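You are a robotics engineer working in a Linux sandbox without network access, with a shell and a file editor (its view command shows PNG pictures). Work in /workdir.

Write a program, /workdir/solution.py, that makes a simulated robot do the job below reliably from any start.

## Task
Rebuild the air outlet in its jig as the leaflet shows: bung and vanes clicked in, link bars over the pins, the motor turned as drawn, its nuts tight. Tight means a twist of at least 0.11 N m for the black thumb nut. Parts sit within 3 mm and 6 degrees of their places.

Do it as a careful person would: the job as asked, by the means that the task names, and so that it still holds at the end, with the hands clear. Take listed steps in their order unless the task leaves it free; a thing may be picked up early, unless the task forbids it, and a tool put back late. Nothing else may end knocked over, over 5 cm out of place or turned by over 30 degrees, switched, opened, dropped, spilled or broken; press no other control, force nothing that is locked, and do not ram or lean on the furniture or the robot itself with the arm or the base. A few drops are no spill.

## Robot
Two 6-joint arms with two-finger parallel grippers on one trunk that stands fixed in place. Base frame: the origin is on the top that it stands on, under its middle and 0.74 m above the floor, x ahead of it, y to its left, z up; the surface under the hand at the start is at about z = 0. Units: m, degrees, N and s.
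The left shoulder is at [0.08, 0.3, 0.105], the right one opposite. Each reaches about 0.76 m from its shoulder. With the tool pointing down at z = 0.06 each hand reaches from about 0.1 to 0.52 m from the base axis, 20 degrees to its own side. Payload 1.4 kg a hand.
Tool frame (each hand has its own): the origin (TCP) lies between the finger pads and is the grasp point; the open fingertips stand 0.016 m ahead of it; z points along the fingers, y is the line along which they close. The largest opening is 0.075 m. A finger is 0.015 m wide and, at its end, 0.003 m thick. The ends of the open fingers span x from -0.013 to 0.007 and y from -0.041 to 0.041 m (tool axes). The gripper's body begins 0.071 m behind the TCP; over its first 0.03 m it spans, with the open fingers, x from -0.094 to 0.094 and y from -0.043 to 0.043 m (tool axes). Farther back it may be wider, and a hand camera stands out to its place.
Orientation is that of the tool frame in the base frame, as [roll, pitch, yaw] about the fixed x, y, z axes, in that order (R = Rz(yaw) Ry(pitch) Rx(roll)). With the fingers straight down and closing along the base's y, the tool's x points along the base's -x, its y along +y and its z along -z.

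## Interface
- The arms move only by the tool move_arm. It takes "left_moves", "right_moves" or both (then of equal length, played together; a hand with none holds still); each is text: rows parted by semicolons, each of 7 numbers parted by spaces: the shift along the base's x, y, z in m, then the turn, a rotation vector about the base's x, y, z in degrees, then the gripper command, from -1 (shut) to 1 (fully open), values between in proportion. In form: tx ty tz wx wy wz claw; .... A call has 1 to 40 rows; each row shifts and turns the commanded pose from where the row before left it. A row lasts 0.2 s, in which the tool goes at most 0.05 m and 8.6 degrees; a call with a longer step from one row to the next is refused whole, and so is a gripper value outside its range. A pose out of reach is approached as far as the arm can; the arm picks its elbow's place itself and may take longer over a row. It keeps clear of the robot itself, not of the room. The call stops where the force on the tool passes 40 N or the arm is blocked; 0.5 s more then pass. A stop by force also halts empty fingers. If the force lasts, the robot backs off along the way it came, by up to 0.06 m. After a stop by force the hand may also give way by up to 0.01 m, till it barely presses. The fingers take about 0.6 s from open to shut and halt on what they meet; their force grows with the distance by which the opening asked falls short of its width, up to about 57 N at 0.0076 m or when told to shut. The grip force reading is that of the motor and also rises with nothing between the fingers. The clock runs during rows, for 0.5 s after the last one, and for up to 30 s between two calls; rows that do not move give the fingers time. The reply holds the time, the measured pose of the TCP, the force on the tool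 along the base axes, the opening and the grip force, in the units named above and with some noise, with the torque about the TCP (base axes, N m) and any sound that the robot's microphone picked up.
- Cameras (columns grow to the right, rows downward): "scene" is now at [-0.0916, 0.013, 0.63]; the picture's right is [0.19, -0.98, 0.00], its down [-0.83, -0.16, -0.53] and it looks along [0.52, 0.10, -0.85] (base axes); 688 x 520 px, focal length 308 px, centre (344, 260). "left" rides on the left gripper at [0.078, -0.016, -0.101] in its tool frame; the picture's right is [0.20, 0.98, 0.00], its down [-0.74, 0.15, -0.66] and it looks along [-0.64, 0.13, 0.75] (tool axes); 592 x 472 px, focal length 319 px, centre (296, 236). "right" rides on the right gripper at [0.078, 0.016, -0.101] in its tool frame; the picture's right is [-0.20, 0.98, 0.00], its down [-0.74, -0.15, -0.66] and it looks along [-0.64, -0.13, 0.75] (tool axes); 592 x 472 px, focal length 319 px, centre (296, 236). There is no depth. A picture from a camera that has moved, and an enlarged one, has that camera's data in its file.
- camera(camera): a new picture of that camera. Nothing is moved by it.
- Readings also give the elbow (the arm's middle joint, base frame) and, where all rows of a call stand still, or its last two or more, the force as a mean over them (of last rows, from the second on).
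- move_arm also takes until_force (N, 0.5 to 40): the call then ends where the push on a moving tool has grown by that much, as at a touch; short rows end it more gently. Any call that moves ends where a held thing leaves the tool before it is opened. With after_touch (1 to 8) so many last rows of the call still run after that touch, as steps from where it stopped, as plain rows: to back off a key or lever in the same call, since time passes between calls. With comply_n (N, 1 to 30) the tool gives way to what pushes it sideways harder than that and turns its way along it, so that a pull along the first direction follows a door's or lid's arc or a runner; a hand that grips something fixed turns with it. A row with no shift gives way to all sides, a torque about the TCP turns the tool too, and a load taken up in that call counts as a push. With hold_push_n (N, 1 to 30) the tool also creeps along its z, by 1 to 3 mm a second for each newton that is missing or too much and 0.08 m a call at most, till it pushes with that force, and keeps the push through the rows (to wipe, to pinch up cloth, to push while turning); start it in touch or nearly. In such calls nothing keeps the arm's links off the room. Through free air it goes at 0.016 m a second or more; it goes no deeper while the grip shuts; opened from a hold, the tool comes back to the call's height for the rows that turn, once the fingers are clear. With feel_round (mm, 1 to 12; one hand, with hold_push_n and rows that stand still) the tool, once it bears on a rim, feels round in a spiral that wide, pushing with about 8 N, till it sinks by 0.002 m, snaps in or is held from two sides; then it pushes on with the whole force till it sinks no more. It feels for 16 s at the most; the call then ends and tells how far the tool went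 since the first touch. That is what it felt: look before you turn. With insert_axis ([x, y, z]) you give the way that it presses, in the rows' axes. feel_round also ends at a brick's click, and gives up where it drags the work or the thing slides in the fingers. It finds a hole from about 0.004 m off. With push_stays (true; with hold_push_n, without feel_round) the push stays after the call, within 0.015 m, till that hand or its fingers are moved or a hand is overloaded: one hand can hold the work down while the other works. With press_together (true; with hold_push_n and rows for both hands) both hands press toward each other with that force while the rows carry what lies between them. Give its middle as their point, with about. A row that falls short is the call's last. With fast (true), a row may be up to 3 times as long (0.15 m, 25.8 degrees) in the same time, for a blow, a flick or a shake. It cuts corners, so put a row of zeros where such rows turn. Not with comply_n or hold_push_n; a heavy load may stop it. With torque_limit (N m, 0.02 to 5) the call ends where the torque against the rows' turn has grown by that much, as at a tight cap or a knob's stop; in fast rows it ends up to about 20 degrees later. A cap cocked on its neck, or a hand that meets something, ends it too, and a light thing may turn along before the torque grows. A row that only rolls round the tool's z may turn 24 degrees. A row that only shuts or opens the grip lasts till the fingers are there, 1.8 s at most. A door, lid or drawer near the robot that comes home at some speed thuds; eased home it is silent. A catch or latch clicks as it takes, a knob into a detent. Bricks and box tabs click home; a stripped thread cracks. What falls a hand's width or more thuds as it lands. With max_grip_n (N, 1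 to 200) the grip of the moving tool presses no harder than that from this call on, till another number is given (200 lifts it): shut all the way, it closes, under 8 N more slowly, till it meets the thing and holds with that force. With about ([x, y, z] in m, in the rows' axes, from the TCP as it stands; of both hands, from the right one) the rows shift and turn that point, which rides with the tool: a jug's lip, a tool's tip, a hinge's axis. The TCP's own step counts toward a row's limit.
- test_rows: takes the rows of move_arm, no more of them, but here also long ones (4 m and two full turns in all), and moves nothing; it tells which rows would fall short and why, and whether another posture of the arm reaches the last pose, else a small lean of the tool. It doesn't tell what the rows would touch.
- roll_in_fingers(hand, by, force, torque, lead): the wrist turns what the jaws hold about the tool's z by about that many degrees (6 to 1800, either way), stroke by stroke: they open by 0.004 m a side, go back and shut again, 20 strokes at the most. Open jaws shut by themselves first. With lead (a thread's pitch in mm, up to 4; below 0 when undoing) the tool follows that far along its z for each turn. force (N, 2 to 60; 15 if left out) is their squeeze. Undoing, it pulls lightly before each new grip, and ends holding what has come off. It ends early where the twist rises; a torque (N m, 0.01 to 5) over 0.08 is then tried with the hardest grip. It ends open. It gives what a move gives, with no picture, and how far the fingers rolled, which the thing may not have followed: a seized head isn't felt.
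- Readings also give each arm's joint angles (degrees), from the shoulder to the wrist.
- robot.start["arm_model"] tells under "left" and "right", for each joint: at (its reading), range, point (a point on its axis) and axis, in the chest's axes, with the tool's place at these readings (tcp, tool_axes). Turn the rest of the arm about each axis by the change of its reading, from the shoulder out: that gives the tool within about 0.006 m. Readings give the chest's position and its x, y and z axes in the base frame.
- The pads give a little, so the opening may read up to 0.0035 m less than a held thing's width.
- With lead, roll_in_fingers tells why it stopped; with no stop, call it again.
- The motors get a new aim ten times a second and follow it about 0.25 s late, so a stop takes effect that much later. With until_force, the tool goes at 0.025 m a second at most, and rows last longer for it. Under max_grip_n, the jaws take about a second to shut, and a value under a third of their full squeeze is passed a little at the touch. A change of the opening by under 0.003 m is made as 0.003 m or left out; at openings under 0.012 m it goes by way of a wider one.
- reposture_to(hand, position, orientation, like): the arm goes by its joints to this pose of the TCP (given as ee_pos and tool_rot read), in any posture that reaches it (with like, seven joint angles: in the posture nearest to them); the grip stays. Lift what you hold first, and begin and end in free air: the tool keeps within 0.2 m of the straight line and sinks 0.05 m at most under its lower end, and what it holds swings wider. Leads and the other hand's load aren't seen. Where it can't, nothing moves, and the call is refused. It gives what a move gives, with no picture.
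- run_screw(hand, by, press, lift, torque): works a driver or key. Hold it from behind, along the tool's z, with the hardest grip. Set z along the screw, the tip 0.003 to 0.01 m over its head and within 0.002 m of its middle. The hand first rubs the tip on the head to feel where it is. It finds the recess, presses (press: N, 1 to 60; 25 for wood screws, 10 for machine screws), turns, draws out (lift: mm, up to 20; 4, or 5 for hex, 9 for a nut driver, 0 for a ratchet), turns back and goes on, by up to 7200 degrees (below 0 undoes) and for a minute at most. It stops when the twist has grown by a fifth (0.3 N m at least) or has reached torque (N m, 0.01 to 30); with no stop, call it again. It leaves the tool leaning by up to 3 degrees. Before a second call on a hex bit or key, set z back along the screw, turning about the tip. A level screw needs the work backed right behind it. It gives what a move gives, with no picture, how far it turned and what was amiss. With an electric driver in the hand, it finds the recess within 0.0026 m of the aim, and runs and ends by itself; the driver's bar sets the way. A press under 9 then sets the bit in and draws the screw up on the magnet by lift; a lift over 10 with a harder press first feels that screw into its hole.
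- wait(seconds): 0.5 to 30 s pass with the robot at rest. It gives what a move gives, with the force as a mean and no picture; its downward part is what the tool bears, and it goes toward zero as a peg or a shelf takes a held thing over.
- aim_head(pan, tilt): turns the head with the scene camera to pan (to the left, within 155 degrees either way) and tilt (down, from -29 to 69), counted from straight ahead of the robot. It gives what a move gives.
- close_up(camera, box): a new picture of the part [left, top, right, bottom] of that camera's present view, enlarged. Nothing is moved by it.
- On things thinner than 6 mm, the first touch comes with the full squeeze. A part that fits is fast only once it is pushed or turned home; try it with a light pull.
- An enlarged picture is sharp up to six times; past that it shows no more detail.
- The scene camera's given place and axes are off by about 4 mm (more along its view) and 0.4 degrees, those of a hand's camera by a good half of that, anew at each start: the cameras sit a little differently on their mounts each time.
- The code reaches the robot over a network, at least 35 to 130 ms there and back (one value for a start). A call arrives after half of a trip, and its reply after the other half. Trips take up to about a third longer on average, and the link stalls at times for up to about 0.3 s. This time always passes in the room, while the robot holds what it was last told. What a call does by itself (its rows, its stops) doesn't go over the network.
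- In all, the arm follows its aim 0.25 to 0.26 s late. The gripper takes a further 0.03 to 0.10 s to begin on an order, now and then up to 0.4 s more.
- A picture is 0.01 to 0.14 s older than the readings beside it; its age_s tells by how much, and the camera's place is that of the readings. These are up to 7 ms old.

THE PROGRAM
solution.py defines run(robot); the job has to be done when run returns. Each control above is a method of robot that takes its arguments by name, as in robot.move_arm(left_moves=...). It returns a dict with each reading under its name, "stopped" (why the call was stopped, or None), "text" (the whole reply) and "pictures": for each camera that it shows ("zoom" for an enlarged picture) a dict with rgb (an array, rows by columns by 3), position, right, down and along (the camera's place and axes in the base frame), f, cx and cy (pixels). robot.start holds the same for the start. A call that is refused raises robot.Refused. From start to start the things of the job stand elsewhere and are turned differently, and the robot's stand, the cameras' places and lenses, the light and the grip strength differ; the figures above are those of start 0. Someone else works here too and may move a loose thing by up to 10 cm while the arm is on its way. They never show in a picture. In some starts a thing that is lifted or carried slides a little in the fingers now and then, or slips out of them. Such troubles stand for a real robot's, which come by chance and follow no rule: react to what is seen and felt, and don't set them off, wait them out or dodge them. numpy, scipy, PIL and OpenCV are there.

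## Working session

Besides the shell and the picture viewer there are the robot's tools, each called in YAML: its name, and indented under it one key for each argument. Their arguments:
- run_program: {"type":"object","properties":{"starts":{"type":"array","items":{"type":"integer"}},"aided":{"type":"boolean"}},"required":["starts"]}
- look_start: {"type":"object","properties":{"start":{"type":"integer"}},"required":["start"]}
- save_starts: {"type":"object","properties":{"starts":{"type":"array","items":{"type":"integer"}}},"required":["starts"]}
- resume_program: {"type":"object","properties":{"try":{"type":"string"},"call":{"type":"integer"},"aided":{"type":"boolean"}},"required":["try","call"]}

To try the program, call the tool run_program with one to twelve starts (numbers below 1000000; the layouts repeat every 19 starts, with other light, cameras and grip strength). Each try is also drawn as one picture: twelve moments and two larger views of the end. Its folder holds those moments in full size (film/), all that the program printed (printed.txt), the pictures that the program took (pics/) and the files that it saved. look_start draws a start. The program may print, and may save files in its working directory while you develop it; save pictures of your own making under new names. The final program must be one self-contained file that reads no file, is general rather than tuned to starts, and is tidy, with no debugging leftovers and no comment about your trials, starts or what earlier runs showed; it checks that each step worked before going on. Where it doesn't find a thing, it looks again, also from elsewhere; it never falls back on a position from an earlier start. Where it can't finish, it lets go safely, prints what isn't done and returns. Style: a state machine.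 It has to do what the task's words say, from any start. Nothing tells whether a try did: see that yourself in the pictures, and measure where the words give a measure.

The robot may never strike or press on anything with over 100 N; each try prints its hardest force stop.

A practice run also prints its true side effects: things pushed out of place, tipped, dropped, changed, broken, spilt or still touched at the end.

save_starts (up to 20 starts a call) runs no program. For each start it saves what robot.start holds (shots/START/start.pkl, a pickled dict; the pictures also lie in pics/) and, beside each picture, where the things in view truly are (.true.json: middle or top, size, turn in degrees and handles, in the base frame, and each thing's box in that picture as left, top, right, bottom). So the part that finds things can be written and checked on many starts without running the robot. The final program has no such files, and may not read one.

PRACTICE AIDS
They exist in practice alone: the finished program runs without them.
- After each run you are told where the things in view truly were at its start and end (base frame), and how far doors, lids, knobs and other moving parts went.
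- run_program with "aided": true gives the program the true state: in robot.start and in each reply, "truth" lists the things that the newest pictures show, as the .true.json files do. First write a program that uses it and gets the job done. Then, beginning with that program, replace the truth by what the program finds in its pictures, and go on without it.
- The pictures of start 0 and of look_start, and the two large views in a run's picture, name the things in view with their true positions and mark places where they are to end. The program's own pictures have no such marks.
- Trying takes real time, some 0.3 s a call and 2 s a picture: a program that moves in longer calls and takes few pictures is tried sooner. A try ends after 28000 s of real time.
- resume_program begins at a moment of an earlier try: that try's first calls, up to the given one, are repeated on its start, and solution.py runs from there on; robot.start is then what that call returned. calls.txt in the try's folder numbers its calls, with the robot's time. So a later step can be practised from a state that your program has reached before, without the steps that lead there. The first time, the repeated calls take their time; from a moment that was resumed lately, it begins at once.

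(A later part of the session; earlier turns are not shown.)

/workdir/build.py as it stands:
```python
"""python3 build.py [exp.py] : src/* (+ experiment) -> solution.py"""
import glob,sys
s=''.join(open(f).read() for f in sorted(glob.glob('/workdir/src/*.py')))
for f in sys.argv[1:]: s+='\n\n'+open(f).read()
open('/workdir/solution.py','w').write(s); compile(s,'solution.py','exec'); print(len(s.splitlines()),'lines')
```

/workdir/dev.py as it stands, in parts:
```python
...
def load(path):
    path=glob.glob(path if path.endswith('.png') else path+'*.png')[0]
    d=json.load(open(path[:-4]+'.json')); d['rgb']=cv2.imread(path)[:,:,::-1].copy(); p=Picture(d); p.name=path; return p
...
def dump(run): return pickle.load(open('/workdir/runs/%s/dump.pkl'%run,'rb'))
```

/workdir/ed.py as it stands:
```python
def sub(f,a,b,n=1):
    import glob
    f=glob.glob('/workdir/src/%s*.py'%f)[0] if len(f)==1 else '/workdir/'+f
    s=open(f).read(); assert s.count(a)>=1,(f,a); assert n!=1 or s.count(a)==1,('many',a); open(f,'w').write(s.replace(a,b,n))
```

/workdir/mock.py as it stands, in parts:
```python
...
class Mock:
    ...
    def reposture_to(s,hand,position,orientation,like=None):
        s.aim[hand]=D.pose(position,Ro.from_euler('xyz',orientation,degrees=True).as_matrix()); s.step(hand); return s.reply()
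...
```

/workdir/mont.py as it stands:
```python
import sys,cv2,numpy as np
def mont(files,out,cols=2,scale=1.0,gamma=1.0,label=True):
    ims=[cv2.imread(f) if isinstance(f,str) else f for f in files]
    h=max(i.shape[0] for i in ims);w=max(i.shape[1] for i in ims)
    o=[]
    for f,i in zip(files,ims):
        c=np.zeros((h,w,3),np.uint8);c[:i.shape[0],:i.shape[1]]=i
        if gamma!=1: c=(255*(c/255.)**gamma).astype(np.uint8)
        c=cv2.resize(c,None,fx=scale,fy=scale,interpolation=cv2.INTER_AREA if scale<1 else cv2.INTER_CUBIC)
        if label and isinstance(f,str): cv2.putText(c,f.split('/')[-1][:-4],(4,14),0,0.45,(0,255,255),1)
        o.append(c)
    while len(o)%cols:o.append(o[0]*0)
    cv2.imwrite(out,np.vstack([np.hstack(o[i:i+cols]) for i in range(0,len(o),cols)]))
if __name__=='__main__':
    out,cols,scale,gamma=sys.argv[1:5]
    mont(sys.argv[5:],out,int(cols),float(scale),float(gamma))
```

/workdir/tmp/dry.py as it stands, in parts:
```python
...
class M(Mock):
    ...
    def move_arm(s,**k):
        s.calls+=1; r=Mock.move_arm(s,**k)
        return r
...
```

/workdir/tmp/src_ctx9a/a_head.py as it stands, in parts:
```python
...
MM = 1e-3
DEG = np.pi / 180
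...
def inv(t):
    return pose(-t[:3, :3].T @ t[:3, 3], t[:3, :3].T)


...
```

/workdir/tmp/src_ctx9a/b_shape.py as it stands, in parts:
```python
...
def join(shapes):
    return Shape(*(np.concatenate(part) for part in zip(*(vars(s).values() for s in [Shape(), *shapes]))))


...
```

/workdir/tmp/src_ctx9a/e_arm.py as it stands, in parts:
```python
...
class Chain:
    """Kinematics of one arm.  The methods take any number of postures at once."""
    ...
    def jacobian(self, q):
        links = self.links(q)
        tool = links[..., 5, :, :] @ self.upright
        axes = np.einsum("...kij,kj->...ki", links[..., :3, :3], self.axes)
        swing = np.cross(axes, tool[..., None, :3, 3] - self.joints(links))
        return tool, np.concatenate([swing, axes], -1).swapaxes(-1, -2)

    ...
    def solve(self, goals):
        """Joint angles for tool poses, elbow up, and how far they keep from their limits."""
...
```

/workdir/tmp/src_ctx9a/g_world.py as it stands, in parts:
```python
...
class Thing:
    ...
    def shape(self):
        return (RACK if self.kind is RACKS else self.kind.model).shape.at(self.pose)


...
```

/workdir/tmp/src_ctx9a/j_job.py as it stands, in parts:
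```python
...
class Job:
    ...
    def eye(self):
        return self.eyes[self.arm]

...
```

```bash
cd /workdir && awk '$1>=513 && $1<=562' runs/027_start37/log.txt | grep -v " frame True\|survey" | cut -c1-150 | head -60; grep "fit link" runs/027_start40/log.txt | head -5 | cut -c1-150; grep "WORLD link" runs/027_start40/log.txt
```

```text
 513    fit nut OK sup 0.84 n134 col 0.42 sh 1.00 at [ 201.  -455.8   10.5] yaw 27 up 0.01 moved [ 1.8  0.4  2.6 -0.5  0.5  0.1] n171
 514       steer [-2.3 -2.6 -0.3] F[-1.1 -0.8  1.3] gap 35.7
 515       steer [-1.8 -1.1  1.7] F[ 0.6  0.1 -2.7] gap 35.7
 516       steer [-0.8 -1.5 -0.6] F[-1.4 -1.   2. ] gap 35.7
 518       steer [ 1.2 -1.4  0.4] off [ -77.3 -286.1    5.1] [ 108.6  -15.2 -101.6] F[ 0.2 -0.9 -3.3] gap 16.7
 518 nut 2 insert t1020 real1311 right off [ -77.3 -286.1    5.1] [ 108.6  -15.2 -101.6] F[ 0.2 -0.9 -3.3] gap 16.7
 521    held 0.97/0.40 0.95/0.43 0.95/0.43 shift [-0.1  0.2 -0.1] [-0.1  0.8 -0. ] n172
 522       steer [-4.   5.2 -1. ] off [-3.7  5.9 12.3] [ 1.4 -0.7  0.6] F[-1.1  0.6  1.4] gap 16.7
 523    held 1.00/0.43 1.00/0.43 shift [0. 0. 0.] [-0.1  0.  -0.1] n173
 524       steer [-4.8  4.4 -0.8] off [-4.6  4.8 12.5] [ 0.8 -0.4  0.7] F[-0.7 -0.5 -0.8] gap 16.7
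 525       steer [-2.7  6.  -1. ] off [-2.6  6.3 21.3] [ 0.4 -0.1  0.8] F[-1.1 -0.3 -3.2] gap 16.7
 526       steer [-3.2  4.2  0.5] off [-3.3  4.2 13.8] [-0.2  0.2  1. ] F[-1.7  1.   1. ] gap 16.7
 527       steer [-0.6  3.3  5.4] off [-0.   3.1  7.6] [-0.9 -1.1  1.4] F[-2.   0.4  3.9] gap 16.7
 528       press 4 off [-0.6  2.8  6.8] [-1.1 -1.3  1.6] F[ 2.  -0.7  5.1] gap 16.7
 528 nut 2 feel t1040 real1343 right off [-0.6  2.8  6.8] [-1.1 -1.3  1.6] F[ 2.  -0.7  5.1] gap 16.7
 529       steer [-2.3  0.1  0.1] off [-2.1  0.2  7. ] [ 0.4 -0.6 -0.5] F[-1.3  0.8  3.5] gap 16.7
 530       steer [ -2.4   9.6 -11. ] off [-3.5 13.6 -4.4] [3.8 2.4 0.3] F[-1.2 -2.6  2.3] gap 16.7
 530 nut 2 press t1044 real1351 right off [-3.5 13.6 -4.4] [3.8 2.4 0.3] F[-1.2 -2.6  2.3] gap 16.7
 531       press 0 off [-4.7 15.9 -4. ] [3.8 2.4 0.9] F[ 0.7  0.2 -1. ] gap 16.7
 531 nut 2 release t1046 real1353 right off [-4.7 15.9 -4. ] [3.8 2.4 0.9] F[ 0.7  0.2 -1. ] gap 16.7
 533       steer [-3.6  5.4 -1.3] F[ 0.3 -1.  -3. ] gap 35.7
 533 nut 2 plan t1049 real1356 right F[ 0.3 -1.  -3. ] gap 35.7
 533 nut 2 check t1049 real1356 right F[ 0.3 -1.  -3. ] gap 35.7
 534    fit nut NO sup 0.21 n39 col 0.07 sh 1.00 at [ 294.4 -168.    39.8] yaw 150 up 1.00 moved [-1.9 -2.7  2.5  2.5 -1.3  0.1] n174
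 535    fit nut NO sup 0.30 n21 col 0.06 sh 0.98 at [ 289.1 -169.3   34.3] yaw 150 up 1.00 moved [ 1.9  0.4 -3.1 -0.9 -0.6  0.1] n175
 535 nut 2 find t1049 real1358 right F[ 0.3 -1.  -3. ] gap 35.7
 539    fit nut NO sup 0.62 n49 col 0.62 sh 0.86 at [ 282.4 -153.1   35.1] yaw -34 up -0.00 moved [ 5.2 -2.5 -3.2 -9.6 -0.1  0.1] n176
 539    fit nut NO sup 0.69 n49 col 0.79 sh 0.88 at [ 290.4 -152.4   28.3] yaw -149 up 0.15 moved [-3.3 -1.1  4.8 -9.7  8.8  3.2] n177
 540    fit nut NO sup 0.68 n20 col 0.41 sh 0.25 at [ 278.3 -162.2   24.8] yaw 162 up 0.00 moved [-5.1  2.8  0.8 -2.3  0.   0. ] n178
 540    fit nut NO sup 0.64 n27 col 0.35 sh 0.43 at [ 277.5 -160.3   25.5] yaw -85 up -0.09 moved [-3.3  4.6 -1.1  3.7 -5.3  0.1] n179
 545    frame False 0.00 n0 tcp moved [0. 0. 0.] [0. 0. 0.] n180
 549    frame False 0.00 n0 tcp moved [0. 0. 0.] [0. 0. 0.] n181
 551    frame False 0.00 n0 tcp moved [0. 0. 0.] [0. 0. 0.] n182
 554    frame False 0.00 n0 tcp moved [0. 0. 0.] [0. 0. 0.] n183
 557    fit nut NO sup 0.43 n36 col 0.50 sh 0.85 at [ 289.6 -148.7   39.6] yaw -157 up -0.00 moved [  9.7  -7.4 -13.5 -11.   -0.1   0. ] n184
 557    fit nut NO sup 0.44 n36 col 0.54 sh 0.86 at [ 289.6 -147.3   41.1] yaw -12 up 0.16 moved [  9.4  -7.2 -14.  -16.3   8.1  -7. ] n185
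 558    fit nut OK sup 0.94 n85 col 0.75 sh 0.82 at [ 289.4 -157.5   27.7] yaw -21 up 1.00 moved [ 3.5 -2.7 -4.8  0.7  0.9  5. ] n186
 558 nut 2 plan t1110 real1417 right F[-2.7 -4.2 -2.7] gap 35.7
 558   move right final cost 0.0 to [ 290.9 -169.7   25.9] lean 30>30
 558 nut 2 pick t1110 real1417 right F[-2.7 -4.2 -2.7] gap 35.7
 561    fit nut OK sup 0.91 n88 col 0.20 sh 1.00 at [ 284.5 -152.7   34.6] yaw -64 up 1.00 moved [-1.  -1.4  2.1 -1.3  0.  -2.8] n187
 562       steer [-0.5 -0.5  3.3] F[ 0.  -0.5  1.3] gap 35.7
   4    fit link board NO sup 0.41 n167 col 0.74 sh 0.87 at [ 264.4 -328.9    3.8] yaw -169 up 1.00 moved [-2.2  1.9 -4.7  0.5  0.  -4.3] n005
   5    fit link board NO sup 0.36 n101 col 0.57 sh 0.69 at [ 242.9 -354.7   10.5] yaw -79 up 1.00 moved [-33.3  -3.9   2.    0.3  -0.2   5.3] n006
   6    fit link board NO sup 0.65 n64 col 0.49 sh 0.24 at [266.3 413.5   9.4] yaw -56 up 1.00 moved [ 0.4 -2.7  0.9  0.9 -0.2  2.7] n007
   8    fit link bar NO sup 1.00 n48 col 0.44 sh 0.26 at [325.7 425.6   5.2] yaw 34 up 1.00 moved [1.5 0.2 1.2 0.  0.  4.7] n009
   8    fit link bar NO sup 1.00 n47 col 0.49 sh 0.26 at [327.  426.8   3.4] yaw 34 up 0.95 moved [  4.4   0.6  -0.4  -1.4 -18.1   4.1] n010
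  56 WORLD link board (array([303.9, 407.8,   8.5]), -146)
  56 WORLD link bar (array([338. , 463.7,   4. ]), 37)
  56 WORLD link bar (array([324.9, 422. ,  21. ]), -146)
```

```bash
cd /workdir && cat > tmp/fo.py <<'E'
import sys,pickle,numpy as np
np.set_printoptions(precision=2,suppress=True,linewidth=200)
D=pickle.load(open(sys.argv[1]+'/dump.pkl','rb')); a,b=int(sys.argv[2]),int(sys.argv[3]); d=np.degrees
for e in D:
    if e['what']=='follow' and a<=e['call']<=b:
        p=e['path']; st=p[-1]-(p[-2] if len(p)>1 else e['begin'])
        print(e['call'],e['state'],'n%d'%len(p),'free' if e['free'] else '','q',d(e['q']).round(0),'\n    move',d(p[-1]-e['begin']),'err',d(e['true']-p[-1]),'\n    aim-q',d(e['aim']-e['q']),'bias',d(e['lag'][:,0]),'band',d(e['lag'][:,1]))
E
python3 tmp/fo.py runs/027_start37 519 530
```

```text
520 insert n32 free q [ 68.   4. 138.  48. 141. -74.] 
    move [133.36  18.44  -0.63  -4.18  86.68  -0.59] err [ 1.47  0.01  0.18  0.28 -0.82  2.09] 
    aim-q [-0.34  0.69  0.69 -1.48  0.88 -0.62] bias [ 0.76  0.06 -0.45 -0.4   0.07  0.63] band [0.37 0.63 1.18 0.79 1.05 0.84]
522 insert n2 free q [ 67.   6. 138.  45. 141. -75.] 
    move [-1.71  0.98  0.88 -2.85  0.09 -2.74] err [ 1.51 -0.03  0.17 -0.47 -0.09  1.57] 
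    aim-q [-1.12  0.71  0.52 -0.97  0.53 -1.81] bias [ 0.71  0.06 -0.47 -0.54  0.07  0.49] band [0.33 0.63 1.17 0.9  1.05 0.74]
524 insert n2 free q [ 67.   5. 139.  45. 141. -75.] 
    move [-1.62 -0.23  0.03  0.33  0.09 -1.81] err [ 1.62 -0.05  0.2   0.07 -0.09  1.45] 
    aim-q [-1.43 -0.52 -0.87  0.33  0.75 -2.28] bias [ 0.62  0.07 -0.53 -0.34  0.07  0.17] band [0.4  0.64 1.12 0.74 1.05 1.  ]
525 insert n2 free q [ 67.   4. 137.  48. 141. -76.] 
    move [-1.68 -1.49 -1.14  2.33  0.1  -1.54] err [ 1.28  0.49 -0.34 -0.03 -0.1   0.73] 
    aim-q [-1.22 -1.03 -1.32  0.38  0.93 -2.07] bias [ 0.53  0.08 -0.53 -0.37  0.07 -0.1 ] band [0.47 0.62 1.12 0.71 1.05 1.23]
526 insert n2 free q [ 67.   6. 138.  46. 141. -76.] 
    move [-1.22  1.05  1.28 -2.37  0.09 -0.65] err [ 1.22  0.03 -0.22  0.69 -0.09  0.34] 
    aim-q [-1.44  0.65  0.82 -1.78  0.64 -2.31] bias [ 0.42 -0.13 -0.37 -0.35  0.07 -0.46] band [0.57 0.81 0.97 0.73 1.05 1.51]
527 insert n5  q [ 67.   7. 139.  42. 143. -77.] 
    move [-1.15  2.04  1.29 -3.74  0.08 -0.23] err [ 0.94 -0.42 -0.    0.43  1.41 -0.37] 
    aim-q [-1.29  1.08  0.77 -2.1  -1.21 -1.79] bias [ 0.31 -0.14 -0.28 -0.67  0.07 -0.56] band [0.66 0.8  1.05 1.   1.05 1.59]
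529 feel n7  q [ 66.   7. 139.  44. 141. -74.] 
    move [-1.19 -0.64 -0.74  1.15 -1.64  0.28] err [ 0.62  0.34 -0.14  0.66  0.2   1.91] 
    aim-q [-1.32 -0.52 -0.26  0.34 -5.68 -0.6 ] bias [ 0.31 -0.14 -0.28 -0.67  0.07 -0.56] band [0.66 0.8  1.05 1.   1.05 1.59]
530 feel n3  q [ 66.   7. 138.  41. 137. -76.] 
    move [-0.39  0.11 -0.42 -0.27 -0.23 -1.56] err [ 0.39 -0.06 -0.07 -2.76 -3.73 -0.48] 
    aim-q [-0.89  1.13 -1.15 -1.48 -1.32 -2.04] bias [ 0.31 -0.14 -0.28 -0.67  0.07 -0.56] band [0.66 0.8  1.05 1.   1.05 1.59]
```

```bash
cd /workdir && cat > tmp/off.py <<'E'
import sys; sys.path[:0]=['.','tmp']
import pickle,glob,numpy as np
from dev import *
np.set_printoptions(precision=2,suppress=True,linewidth=200)
st=pickle.load(open('shots/0/start.pkl','rb'))
for run in sorted(glob.glob('runs/%s_start*'%sys.argv[1])):
    D=pickle.load(open(run+'/dump.pkl','rb'))
    rep=[int(l.split()[0]) for l in open(run+'/calls.txt') if 'reposture' in l]
    for side in ('left','right'):
        c=Chain(st,side); A=[];b=[];J=[]
        for e in D:
            if e['what']!='follow' or e['side']!=side or not e['free'] or (rep and e['call']>=rep[0]): continue
            p=np.vstack([e['begin'],e['path']]); steps=np.diff(p,axis=0)
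            leg=np.sum(steps*(np.cumprod((steps*steps[-1]>0)[::-1],0)[::-1]),0)
            T,jac=c.jacobian(e['q']); Ji=np.linalg.inv(jac)
            for j in range(6):
                if abs(leg[j])>2*DEG:
                    r=np.zeros(24); r[j]=np.sign(leg[j]); r[6+j]=jac[2,j]; r[12+j]=1; r[18:21]=Ji[j,:3]*MM/DEG; r[21:]=Ji[j,3:]
                    A.append(r); b.append((e['aim']-e['q'])[j]/DEG); J.append(j)
        A=np.array(A);b=np.array(b);J=np.array(J)
        def fit(cols):
            x=np.linalg.solve(A[:,cols].T@A[:,cols]+.02*np.eye(len(cols)),A[:,cols].T@b); r=b-A[:,cols]@x; return x,np.array([r[J==j].std() for j in range(6)])
        x0,s0=fit(list(range(18))); x1,s1=fit(list(range(12))+list(range(18,24)))
        print(run[-2:],side[0],len(b),'rep',rep[:1],'sd bias',s0,'sd cart',s1,'d',x1[12:])
E
python3 tmp/off.py 027
```

```text
33 l 149 rep [408] sd bias [0.2  0.35 0.28 0.26 0.17 0.18] sd cart [0.2  0.32 0.26 0.26 0.2  0.16] d [ 0.58 -0.68  1.39 -0.08 -0.23 -0.1 ]
33 r 225 rep [408] sd bias [0.29 0.42 0.31 0.28 0.19 0.26] sd cart [0.3  0.38 0.27 0.31 0.21 0.26] d [ 1.95 -0.81  1.34  0.1  -0.38  0.03]
34 l 174 rep [] sd bias [0.24 0.21 0.34 0.33 0.17 0.23] sd cart [0.24 0.18 0.28 0.32 0.18 0.28] d [-0.46  1.41 -0.46  0.09  0.1   0.08]
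34 r 337 rep [] sd bias [0.29 0.63 0.41 0.51 0.23 0.36] sd cart [0.27 0.49 0.37 0.47 0.25 0.38] d [-0.66 -0.76  2.29  0.24 -0.12  0.02]
35 l 156 rep [] sd bias [0.22 0.24 0.26 0.23 0.34 0.23] sd cart [0.21 0.24 0.26 0.22 0.34 0.24] d [-0.18  0.24 -0.26  0.07 -0.01  0.05]
35 r 311 rep [] sd bias [0.3  0.42 0.45 0.42 0.25 0.27] sd cart [0.29 0.41 0.43 0.4  0.25 0.26] d [-0.28 -0.79  0.47  0.07 -0.14  0.02]
36 l 185 rep [] sd bias [0.22 0.24 0.24 0.19 0.24 0.26] sd cart [0.21 0.25 0.24 0.19 0.24 0.26] d [ 0.27  0.17 -0.09  0.06 -0.04  0.09]
36 r 369 rep [] sd bias [0.38 0.54 0.5  0.59 0.19 0.35] sd cart [0.38 0.56 0.57 0.58 0.2  0.33] d [-0.35  0.16  0.37 -0.11 -0.15  0.06]
37 l 196 rep [] sd bias [0.27 0.31 0.3  0.34 0.3  0.28] sd cart [0.26 0.32 0.3  0.32 0.27 0.28] d [ 0.65  0.12  0.7  -0.09 -0.21 -0.19]
37 r 439 rep [] sd bias [0.48 0.4  0.47 0.6  0.22 0.69] sd cart [0.37 0.37 0.45 0.55 0.25 0.59] d [ 3.    0.96  0.75  0.44 -0.27  0.02]
38 l 152 rep [] sd bias [0.2  0.24 0.31 0.15 0.3  0.29] sd cart [0.18 0.27 0.28 0.14 0.28 0.28] d [-0.52 -0.83 -0.73 -0.03  0.09 -0.13]
38 r 340 rep [] sd bias [0.22 0.32 0.33 0.38 0.26 0.45] sd cart [0.22 0.31 0.36 0.27 0.25 0.43] d [ 2.05  1.7   0.8   0.18 -0.32  0.17]
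39 l 152 rep [] sd bias [0.2  0.39 0.27 0.3  0.33 0.25] sd cart [0.2  0.4  0.26 0.31 0.32 0.25] d [-0.22  0.12 -0.16 -0.06  0.   -0.1 ]
39 r 348 rep [] sd bias [0.19 0.35 0.65 0.44 0.3  0.28] sd cart [0.19 0.37 0.63 0.42 0.29 0.29] d [-0.39 -0.95 -1.85 -0.15  0.13 -0.01]
40 l 175 rep [] sd bias [0.21 0.33 0.36 0.24 0.14 0.15] sd cart [0.19 0.34 0.34 0.23 0.09 0.16] d [ 0.88 -0.84  1.    0.03 -0.15 -0.04]
40 r 349 rep [] sd bias [0.35 0.37 0.37 0.3  0.17 0.33] sd cart [0.34 0.37 0.4  0.3  0.17 0.31] d [ 0.94  0.58  0.77 -0.01 -0.06  0.02]
41 l 180 rep [448] sd bias [0.34 0.35 0.28 0.25 0.31 0.24] sd cart [0.31 0.36 0.26 0.24 0.28 0.23] d [ 0.37  0.53  0.5  -0.11 -0.16 -0.01]
41 r 240 rep [448] sd bias [0.23 0.39 0.35 0.32 0.28 0.31] sd cart [0.21 0.35 0.32 0.29 0.32 0.28] d [-0.58  1.29  1.23  0.3  -0.25 -0.05]
42 l 100 rep [342] sd bias [0.22 0.33 0.38 0.36 0.28 0.21] sd cart [0.23 0.31 0.28 0.26 0.29 0.26] d [ 1.5  -0.91  1.3  -0.22 -0.21 -0.3 ]
42 r 195 rep [342] sd bias [0.14 0.39 0.4  0.27 0.29 0.24] sd cart [0.15 0.36 0.36 0.27 0.33 0.25] d [ 0.28 -0.38 -0.64  0.07 -0.31 -0.13]
43 l 252 rep [] sd bias [0.22 0.32 0.38 0.37 0.21 0.2 ] sd cart [0.22 0.31 0.36 0.35 0.22 0.21] d [ 0.79 -0.03  0.64 -0.15 -0.01  0.11]
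43 r 294 rep [] sd bias [0.27 0.43 0.38 0.42 0.14 0.36] sd cart [0.27 0.34 0.42 0.36 0.26 0.34] d [ 0.34 -1.03  2.41  0.11 -0.42 -0.21]
44 l 206 rep [] sd bias [0.19 0.43 0.39 0.31 0.24 0.28] sd cart [0.21 0.4  0.36 0.28 0.26 0.31] d [-0.19  0.54  0.66 -0.06 -0.25 -0.07]
44 r 362 rep [] sd bias [0.58 0.47 0.33 0.46 0.2  0.36] sd cart [0.55 0.34 0.37 0.4  0.25 0.34] d [ 0.64 -2.52  1.22  0.01 -0.15 -0.06]
```

```bash
cd /workdir && cat > tmp/off2.py <<'E'
import sys; sys.path[:0]=['.','tmp']
import pickle,glob,numpy as np
from dev import *
np.set_printoptions(precision=1,suppress=True,linewidth=200)
st=pickle.load(open('shots/0/start.pkl','rb'))
for run in sys.argv[1:]:
    D=pickle.load(open('runs/'+run+'/dump.pkl','rb')); side='right'
    c=Chain(st,side); A=[];b=[];C=[];S={}
    for e in D:
        if e['what']!='follow' or e['side']!=side or not e['free']: continue
        p=np.vstack([e['begin'],e['path']]); steps=np.diff(p,axis=0)
        leg=np.sum(steps*(np.cumprod((steps*steps[-1]>0)[::-1],0)[::-1]),0)
        T,jac=c.jacobian(e['q']); Ji=np.linalg.inv(jac)
        for j in range(6):
            if abs(leg[j])>1.5*DEG:
                r=np.zeros(12); r[j]=np.sign(leg[j]); r[6:9]=Ji[j,:3]*MM/DEG; r[9:]=Ji[j,3:]
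                A.append(r); b.append((e['aim']-e['q'])[j]/DEG); C.append(e['call']); S[e['call']]=e['state']
    A=np.array(A);b=np.array(b);C=np.array(C); W=np.arange(len(b))//45; n=W.max()+1
    B=np.zeros((len(b),6+6*n)); B[:,:6]=A[:,:6]
    for k in range(n): B[W==k,6+6*k:12+6*k]=A[W==k,6:]
    x=np.linalg.solve(B.T@B+.02*np.eye(B.shape[1]),B.T@b); r=b-B@x
    print(run,'band',x[:6])
    for k in range(n): print('  calls',C[W==k].min(),C[W==k].max(),x[6+6*k:12+6*k],'sd %.2f'%r[W==k].std(),sorted(set(S[c] for c in C[W==k])))
E
python3 tmp/off2.py 027_start37 027_start44 027_start34 | cut -c1-150
```

```text
027_start37 band [0.4 1.  1.1 1.  0.8 0.8]
  calls 15 101 [ 1.   0.1  0.9  0.1 -0.2  0. ] sd 0.27 ['pick', 'survey']
  calls 101 241 [ 1.9  0.7 -1.   0.1  0.1  0.2] sd 0.31 ['insert', 'pick']
  calls 241 295 [ 2.4  0.3  0.4  0.5 -0.3  0. ] sd 0.25 ['insert', 'pick']
  calls 295 400 [ 1.6  2.8 -0.9  0.3 -0.2  0.4] sd 0.25 ['find', 'insert', 'pick']
  calls 400 427 [ 2.2  2.8 -1.2  0.3 -0.2  0.1] sd 0.40 ['find', 'insert', 'pick', 'set_down']
  calls 429 470 [ 3.   2.8  0.7  0.5 -0.3 -0.3] sd 0.22 ['insert', 'reach_nut', 'wind']
  calls 470 509 [2.9 2.1 2.1 0.7 0.  0.2] sd 0.21 ['pick', 'wind']
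  calls 509 544 [ 2.7 -0.9  1.2 -0.1  0.   0.1] sd 0.21 ['find', 'insert', 'pick']
  calls 544 566 [ 3.6 -1.2  0.9  0.2  0.1  0.1] sd 0.24 ['find', 'pick']
  calls 566 611 [ 2.9 -0.9  2.2  0.4 -0.1  0.2] sd 0.26 ['insert', 'pick', 'reach_nut', 'wind']
  calls 615 646 [ 4.7  0.1  0.1  0.9 -0.1  0.7] sd 0.21 ['recover', 'wind']
027_start44 band [0.5 1.  1.  1.2 1.  0.8]
  calls 15 61 [-0.1 -0.2  0.5  0.1 -0.1  0.1] sd 0.16 ['survey']
  calls 61 227 [-0.2 -1.1 -0.4  0.   0.1  0.2] sd 0.22 ['insert', 'pick', 'survey']
  calls 227 288 [-1.4 -0.9  0.5 -0.   0.1  0.2] sd 0.25 ['insert', 'pick']
  calls 288 371 [-1.6 -1.7  0.9 -0.1 -0.  -0. ] sd 0.18 ['insert', 'pick', 'set_down']
  calls 372 422 [-2.3 -1.   2.1  0.4  0.1 -0.2] sd 0.33 ['insert', 'pick', 'reach_nut', 'wind']
  calls 422 458 [-1.2 -0.2  2.6  0.9  0.1 -0.1] sd 0.18 ['wind']
  calls 458 499 [ 2.3 -4.1  2.9 -0.  -0.5 -0.2] sd 0.20 ['pick', 'wind']
  calls 499 543 [ 2.2 -4.2  3.3  0.  -0.3 -0.1] sd 0.22 ['insert', 'pick', 'reach_nut', 'wind']
  calls 543 589 [ 2.3 -5.7  4.   0.3 -0.1 -0.5] sd 0.22 ['recover', 'wind']
  calls 589 589 [ 0.  -0.1  0.   0.8  0.   0.6] sd 0.00 ['recover']
027_start34 band [0.4 1.2 1.  0.9 0.9 1. ]
  calls 15 65 [ 1.1  0.7  1.3  0.1 -0.3  0.1] sd 0.24 ['pick', 'survey']
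  calls 68 217 [ 0.4  0.   0.9  0.2 -0.  -0. ] sd 0.16 ['insert', 'pick', 'set_down']
  calls 219 280 [ 0.6 -1.2  0.6  0.  -0.2 -0.2] sd 0.21 ['insert', 'pick']
  calls 280 364 [ 0.3 -0.4  0.6  0.2 -0.2 -0.1] sd 0.19 ['insert', 'pick', 'set_down']
  calls 364 405 [-0.1 -0.1  2.1  0.3 -0.4 -0. ] sd 0.24 ['insert', 'pick', 'reach_nut', 'wind']
  calls 405 441 [-2.6 -0.6  4.   0.9 -0.3  0.1] sd 0.16 ['wind']
  calls 441 477 [-1.1 -4.3  3.7 -0.4 -0.3 -0. ] sd 0.39 ['insert', 'pick', 'wind']
  calls 477 525 [-1.1 -2.1  4.   0.4  0.2  0.3] sd 0.13 ['insert', 'reach_nut', 'wind']
  calls 525 551 [ 0.  -2.2  4.8  0.4 -0.1  0.3] sd 0.20 ['recover', 'wind']
```

```bash
cd /workdir && cat > exp/drift.py <<'E'
def run(robot):
    np.set_printoptions(precision=2,suppress=True,linewidth=200)
    def go(rows):
        for k in range(0,len(rows),40):
            r=robot.move_arm(right_moves=';'.join(' '.join('%.5f'%v for v in list(x)+[1]) for x in rows[k:k+40]))
            if r['stopped']: print(r['text'])
        return r
    Z=(0,0,0,0,0,0); a=np.array((.012,.012,.012,3,3,3.))
    def probe(tag):
        r=go([a,a*.5,Z,Z,Z,-a*.5,-a*.5,-a*.5,Z,Z,Z]); print(tag,np.array(r['right_ee_pos'])*1000,r['right_tool_rot'],r['time_s']); return r
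    go([(-.02,0,.02,0,0,0)]*3)
    r=probe('start'); probe('again'); print(r['text'])
    go([(.00004,0,0,0,0,.004)]*200); probe('200 x .04mm x, .004deg')
    go([(0,.00014,0,0,0,.04)]*80); probe('80 x .14mm y, .04deg')
    b=np.array((.004,.01,0,0,0,6))
    for k in range(2):
        go(([b]*5+[-b]*10+[b]*5)*10); probe('200 big rows')
    for k in range(2):
        for i in range(10): go([b]*3); go([-b]*3)
        probe('20 calls')
    for i in range(5):
        robot.move_arm(right_moves='0 0 0 0 0 0 -1;0 0 0 0 0 0 -1',max_grip_n=45); robot.move_arm(right_moves='0 0 0 0 0 0 1;0 0 0 0 0 0 1',max_grip_n=200)
    r=probe('10 grips')
    p,o=list(r['right_ee_pos']),list(r['right_tool_rot'])
    for k in range(3):
        r=robot.reposture_to(hand='right',position=p,orientation=o,like=r['right_joint angles']); print('rep',np.array(r['right_ee_pos'])*1000,r['right_tool_rot'],r['time_s']); r=probe('after rep')
E
python3 build.py exp/drift.py
```

```text
2247 lines
```

run_program:
  starts: [0]

```text
start 0: the program ran to its end; ended at 154 s after 83 calls; force stops 0; side effects: none; picture: runs/028_start0/film.png
truly, at the start (base frame, m): link bar middle [0.384, 0.477, 0.021], turned -112.0 degrees; link bar middle [0.43, 0.459, 0.021], turned -112.0 degrees; swing motor middle [0.371, -0.34, 0.019], turned -14.0 degrees; air vane middle [0.475, 0.282, 0.042], turned -95.0 degrees; air vane middle [0.471, 0.242, 0.042], turned -95.0 degrees; air vane middle [0.467, 0.202, 0.042], turned -95.0 degrees; air vane middle [0.464, 0.162, 0.042], turned -95.0 degrees; air vane middle [0.434, -0.113, 0.042], turned -96.0 degrees; air vane middle [0.43, -0.153, 0.042], turned -96.0 degrees; air vane middle [0.426, -0.193, 0.042], turned -96.0 degrees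; air vane middle [0.422, -0.233, 0.042], turned -96.0 degrees; black thumb nut middle [0.236, -0.189, 0.009], turned -10.0 degrees; black thumb nut middle [0.506, -0.105, 0.009], turned 124.0 degrees; drain bung middle [0.521, -0.312, 0.013], turned 178.0 degrees; motor board middle [0.402, -0.36, 0.01], turned -90.0 degrees; vane board middle [0.473, 0.222, 0.01], turned -95.0 degrees
truly, at the end (base frame, m): link bar middle [0.384, 0.477, 0.021], turned -112.0 degrees; link bar middle [0.43, 0.459, 0.021], turned -112.0 degrees; swing motor middle [0.371, -0.34, 0.019], turned -14.0 degrees; air vane middle [0.475, 0.282, 0.042], turned -95.0 degrees; air vane middle [0.471, 0.242, 0.042], turned -95.0 degrees; air vane middle [0.467, 0.202, 0.042], turned -95.0 degrees; air vane middle [0.464, 0.162, 0.042], turned -95.0 degrees; air vane middle [0.434, -0.113, 0.042], turned -96.0 degrees; air vane middle [0.43, -0.153, 0.042], turned -96.0 degrees; air vane middle [0.426, -0.193, 0.042], turned -96.0 degrees; air vane middle [0.422, -0.233, 0.042], turned -96.0 degrees; black thumb nut middle [0.236, -0.189, 0.009], turned -10.0 degrees; black thumb nut middle [0.506, -0.105, 0.009], turned 124.0 degrees; drain bung middle [0.521, -0.312, 0.013], turned 178.0 degrees; vane board middle [0.473, 0.222, 0.01], turned -95.0 degrees; vane board middle [0.432, -0.173, 0.01], turned -96.0 degrees
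start [ 354.2 -291.9  170.4] [178.8, 1.2, 179.6] 2.0
again [ 354.1 -291.4  170.4] [178.8, 1.2, 179.7] 2.8
time_s: 2.0
left_ee_pos: [0.3967, 0.2929, 0.1182]
left_tool_rot: [-179.0, -0.4, -179.5]
left_ft_force: [0.2, 0.6, -0.5]
left_wrist_torque: [0.0, -0.01, 0.0]
left_finger_gap: 0.0749
left_finger_force: 0.1
left_joint angles: [0.6, 24.7, 0.0, 76.0, 79.6, 89.0, 1.1]
left_elbow: [0.19, 0.2991, 0.345]
right_ee_pos: [0.3542, -0.2919, 0.1704]
right_tool_rot: [178.8, 1.2, 179.6]
right_ft_force: [3.7, -0.5, 2.1]
right_wrist_torque: [0.0, -0.07, -0.01]
right_finger_gap: 0.0749
right_finger_force: 0.0
right_joint angles: [0.8, 14.5, 0.0, 77.6, 86.7, 88.9, 1.2]
right_elbow: [0.146, -0.299, 0.3609]
right hand out of reach, approached as far as the arm can: row 1 (row 1: joint 4 at its end (1 is at the shoulder); short by 0.021 m and 5.0 degrees)
right joints allow a turn about the tool's z of: [120.0, -120.0]
chest position: [0.0, 0.0001, 0.1052]
chest axes: [[1.0, 0.0, 0.0], [0.0, 1.0, 0.0], [0.0, 0.0, 1.0]]
head pan, tilt: [10.7, 57.9]
200 x .04mm x, .004deg [ 351.7 -290.7  170. ] [178.8, 0.8, 179.8] 46.6
80 x .14mm y, .04deg [ 351.2 -285.2  170.2] [178.7, 0.8, -178.0] 64.7
200 big rows [ 375.2 -202.1  162.5] [179.3, 1.8, -126.4] 70.9
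200 big rows [ 398.3 -139.9  156. ] [-179.3, 2.6, -87.1] 76.8
20 calls [ 398.6 -143.1  153.5] [-179.6, 4.0, -93.8] 102.0
20 calls [ 397.4 -157.1  158.4] [179.7, 6.1, -104.2] 127.2
10 grips [ 396.3 -157.1  159.6] [179.1, 6.3, -104.3] 148.6
rep [ 396.3 -156.9  159.6] [179.2, 6.3, -104.3] 149.5
after rep [ 398.  -156.2  162. ] [179.5, 6.7, -104.2] 150.3
rep [ 398.  -156.2  161.9] [179.6, 6.7, -104.2] 151.1
after rep [ 398.2 -156.4  162. ] [179.5, 6.7, -104.3] 151.9
rep [ 398.  -156.2  162. ] [179.6, 6.7, -104.3] 152.7
after rep [ 398.2 -156.4  162. ] [179.5, 6.7, -104.3] 153.5
```

```bash
cd /workdir && python3 - <<'E'
from ed import sub
sub('exp/drift.py',"go([(-.02,0,.02,0,0,0)]*3)","go([(0,0,0,0,-7,0)]*3+[(-.01,0,.01,0,-3,0)]*3)")
sub('exp/drift.py',"if r['stopped']: print(r['text'])","if r['stopped'] or 'reach' in r['text']: print('!!',r['stopped'],'reach' in r['text'])")
sub('exp/drift.py',"; print(r['text'])","")
E
python3 build.py exp/drift.py
```

```text
2247 lines
```

run_program:
  starts: [0]

```text
start 0: the program ran to its end; ended at 254 s after 83 calls; force stops 0; side effects: none; picture: runs/029_start0/film.png
truly, at the start (base frame, m): link bar middle [0.384, 0.477, 0.021], turned -112.0 degrees; link bar middle [0.43, 0.459, 0.021], turned -112.0 degrees; swing motor middle [0.371, -0.34, 0.019], turned -14.0 degrees; air vane middle [0.475, 0.282, 0.042], turned -95.0 degrees; air vane middle [0.471, 0.242, 0.042], turned -95.0 degrees; air vane middle [0.467, 0.202, 0.042], turned -95.0 degrees; air vane middle [0.464, 0.162, 0.042], turned -95.0 degrees; air vane middle [0.434, -0.113, 0.042], turned -96.0 degrees; air vane middle [0.43, -0.153, 0.042], turned -96.0 degrees; air vane middle [0.426, -0.193, 0.042], turned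 -96.0 degrees; air vane middle [0.422, -0.233, 0.042], turned -96.0 degrees; black thumb nut middle [0.236, -0.189, 0.009], turned -10.0 degrees; black thumb nut middle [0.506, -0.105, 0.009], turned 124.0 degrees; drain bung middle [0.521, -0.312, 0.013], turned 178.0 degrees; motor board middle [0.402, -0.36, 0.01], turned -90.0 degrees; vane board middle [0.473, 0.222, 0.01], turned -95.0 degrees
truly, at the end (base frame, m): link bar middle [0.384, 0.477, 0.021], turned -112.0 degrees; link bar middle [0.43, 0.459, 0.021], turned -112.0 degrees; swing motor middle [0.371, -0.34, 0.019], turned -14.0 degrees; air vane middle [0.475, 0.282, 0.042], turned -95.0 degrees; air vane middle [0.471, 0.242, 0.042], turned -95.0 degrees; air vane middle [0.467, 0.202, 0.042], turned -95.0 degrees; air vane middle [0.464, 0.162, 0.042], turned -95.0 degrees; air vane middle [0.434, -0.113, 0.042], turned -96.0 degrees; air vane middle [0.43, -0.153, 0.042], turned -96.0 degrees; air vane middle [0.426, -0.193, 0.042], turned -96.0 degrees; air vane middle [0.422, -0.233, 0.042], turned -96.0 degrees; black thumb nut middle [0.236, -0.189, 0.009], turned -10.0 degrees; black thumb nut middle [0.506, -0.105, 0.009], turned 124.0 degrees; drain bung middle [0.521, -0.312, 0.013], turned 178.0 degrees; vane board middle [0.473, 0.222, 0.01], turned -95.0 degrees; motor board middle [0.402, -0.36, 0.01], turned -90.0 degrees
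start [ 369.2 -289.8  151.9] [178.0, 28.3, 179.9] 4.6
again [ 369.2 -289.8  150.6] [178.1, 28.4, -179.8] 7.4
200 x .04mm x, .004deg [ 368.4 -289.3  151. ] [178.0, 28.3, -179.9] 53.2
80 x .14mm y, .04deg [ 368.6 -282.4  150.7] [177.7, 28.4, -177.0] 73.3
200 big rows [ 370.  -283.4  150.9] [177.9, 28.3, -177.0] 119.2
200 big rows [ 369.  -283.   150.8] [177.8, 28.3, -177.0] 165.2
20 calls [ 368.7 -280.6  151.1] [178.1, 28.5, -176.0] 192.5
20 calls [ 369.4 -279.   150.8] [178.0, 28.4, -175.9] 219.9
10 grips [ 368.8 -280.1  150.4] [178.2, 28.5, -176.2] 243.6
rep [ 368.7 -279.7  150.3] [178.1, 28.4, -176.1] 244.4
after rep [ 366.8 -277.6  148.5] [177.5, 26.9, -175.4] 247.2
rep [ 366.8 -277.9  148.5] [177.5, 26.9, -175.4] 248.0
after rep [ 367.6 -277.7  147.6] [177.7, 26.8, -175.2] 250.8
rep [ 367.8 -278.3  148.1] [177.7, 26.9, -175.3] 251.6
after rep [ 367.3 -278.1  147.6] [177.7, 26.9, -175.4] 254.4
```

```bash
cd /workdir && cat > tmp/ins.py <<'E'
import re,sys,glob,numpy as np
np.set_printoptions(precision=1,suppress=True)
S={}
for f in sorted(glob.glob('runs/%s_start*/log.txt'%sys.argv[1])):
    L=open(f).read().split('\n'); st=[(i,m) for i,l in enumerate(L) if (m:=re.match(r' *(\d+) ([a-z][a-z \d]*?) (\w+) t(\d+) real\d+ (\w+)(?: off \[(.*?)\])?',l))]
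    for k,(i,m) in enumerate(st[:-2]):
        nx=st[k+1]
        if m.group(3)=='feel': print(f[14:16],m.group(2),'feel from',m.group(6),'n',nx[0]-i-1,'->',nx[1].group(6),'then',st[k+2][1].group(3))
        if m.group(3)=='press' and m.group(6): S.setdefault(m.group(2).rstrip(' 0123456789'),[]).append([float(x) for x in m.group(6).split()]+[float(x) for x in (nx[1].group(6) or '0 0 0').split()])
for k,v in S.items():
    v=np.array(v); print(k,len(v),'at press: xy',np.percentile(np.hypot(v[:,0],v[:,1]),[50,90,100]),'z',np.percentile(v[:,2],[0,50,100]),'after: xy',np.percentile(np.hypot(v[:,3],v[:,4]),[50,90,100]),'z',np.percentile(v[:,5],[0,10,50,90,100]))
E
python3 tmp/ins.py 027
```

```text
34 link bar 1 feel from -1.5  0.6 12.9 n 1 ->  2.6 -2.4  4.1 then release
35 vane 1 feel from  0.3 -0.2 10.6 n 2 -> 0.5 1.8 5.  then release
35 vane 4 feel from -0.8  1.6  9.6 n 2 -> -1.7  2.8  1.2 then release
35 vane 6 feel from  1.2 -0.2 10.2 n 2 -> -0.1  0.7  2.3 then release
37 vane 2 feel from -2.   0.2  9.9 n 1 -> 1.  1.2 1.7 then release
37 vane 7 feel from -1.1 -0.4 10.6 n 4 -> -1.5 -2.6  6.1 then release
37 nut 2 feel from -0.6  2.8  6.8 n 2 -> -3.5 13.6 -4.4 then release
38 link bar 1 feel from -1.3  1.2 13.  n 2 -> 0.7 2.  7.3 then release
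39 motor feel from -1.6 -0.1 12.8 n 3 -> 1.6 0.7 8.3 then release
40 vane 5 feel from 1.  0.7 8.6 n 1 -> -3.  -2.9  0.7 then release
41 vane 2 feel from -1.7 -0.2 10.5 n 1 ->  0.9 -0.1  5.1 then release
41 vane 3 feel from  1.1 -1.3 10.  n 4 -> -1.9 -2.   5.3 then release
41 vane 5 feel from -1.5 -1.8  9.8 n 1 -> 0.5 0.5 1.3 then release
41 vane 7 feel from -1.7 -1.9 10.6 n 3 -> 1.1 0.6 2.2 then release
43 vane 4 feel from -1.8  0.7  7.7 n 3 -> 2.9 0.9 2.5 then release
43 vane 6 feel from -1.3  0.7 10.1 n 1 -> 0.3 0.1 1.5 then release
43 vane 7 feel from  0.2  1.1 10.2 n 2 -> -0.8  0.4  1.2 then release
drain bung 12 at press: xy [0.7 1.3 1.4] z [-0.1  1.5  2.4] after: xy [0.8 1.  1.5] z [-1.3 -0.7  0.   0.5  1. ]
vane 96 at press: xy [0.6 1.1 4.2] z [0.2 1.1 6.1] after: xy [0.7 1.4 2.6] z [-2.4 -1.1 -0.5 -0.   1.1]
link bar 24 at press: xy [0.9 2.1 3.5] z [-0.6  0.5  7.3] after: xy [1.  2.  3.3] z [-0.6 -0.3  0.   0.3  0.4]
motor 13 at press: xy [0.6 1.7 3.9] z [-2.3  0.3  8.3] after: xy [0.6 1.3 4.1] z [-2.3 -0.2  0.2  0.4  0.7]
nut 24 at press: xy [ 0.9  1.6 14. ] z [-4.4 -0.3  4.1] after: xy [ 0.9  2.2 16.6] z [-4.  -1.6 -0.8  1.  19.4]
```

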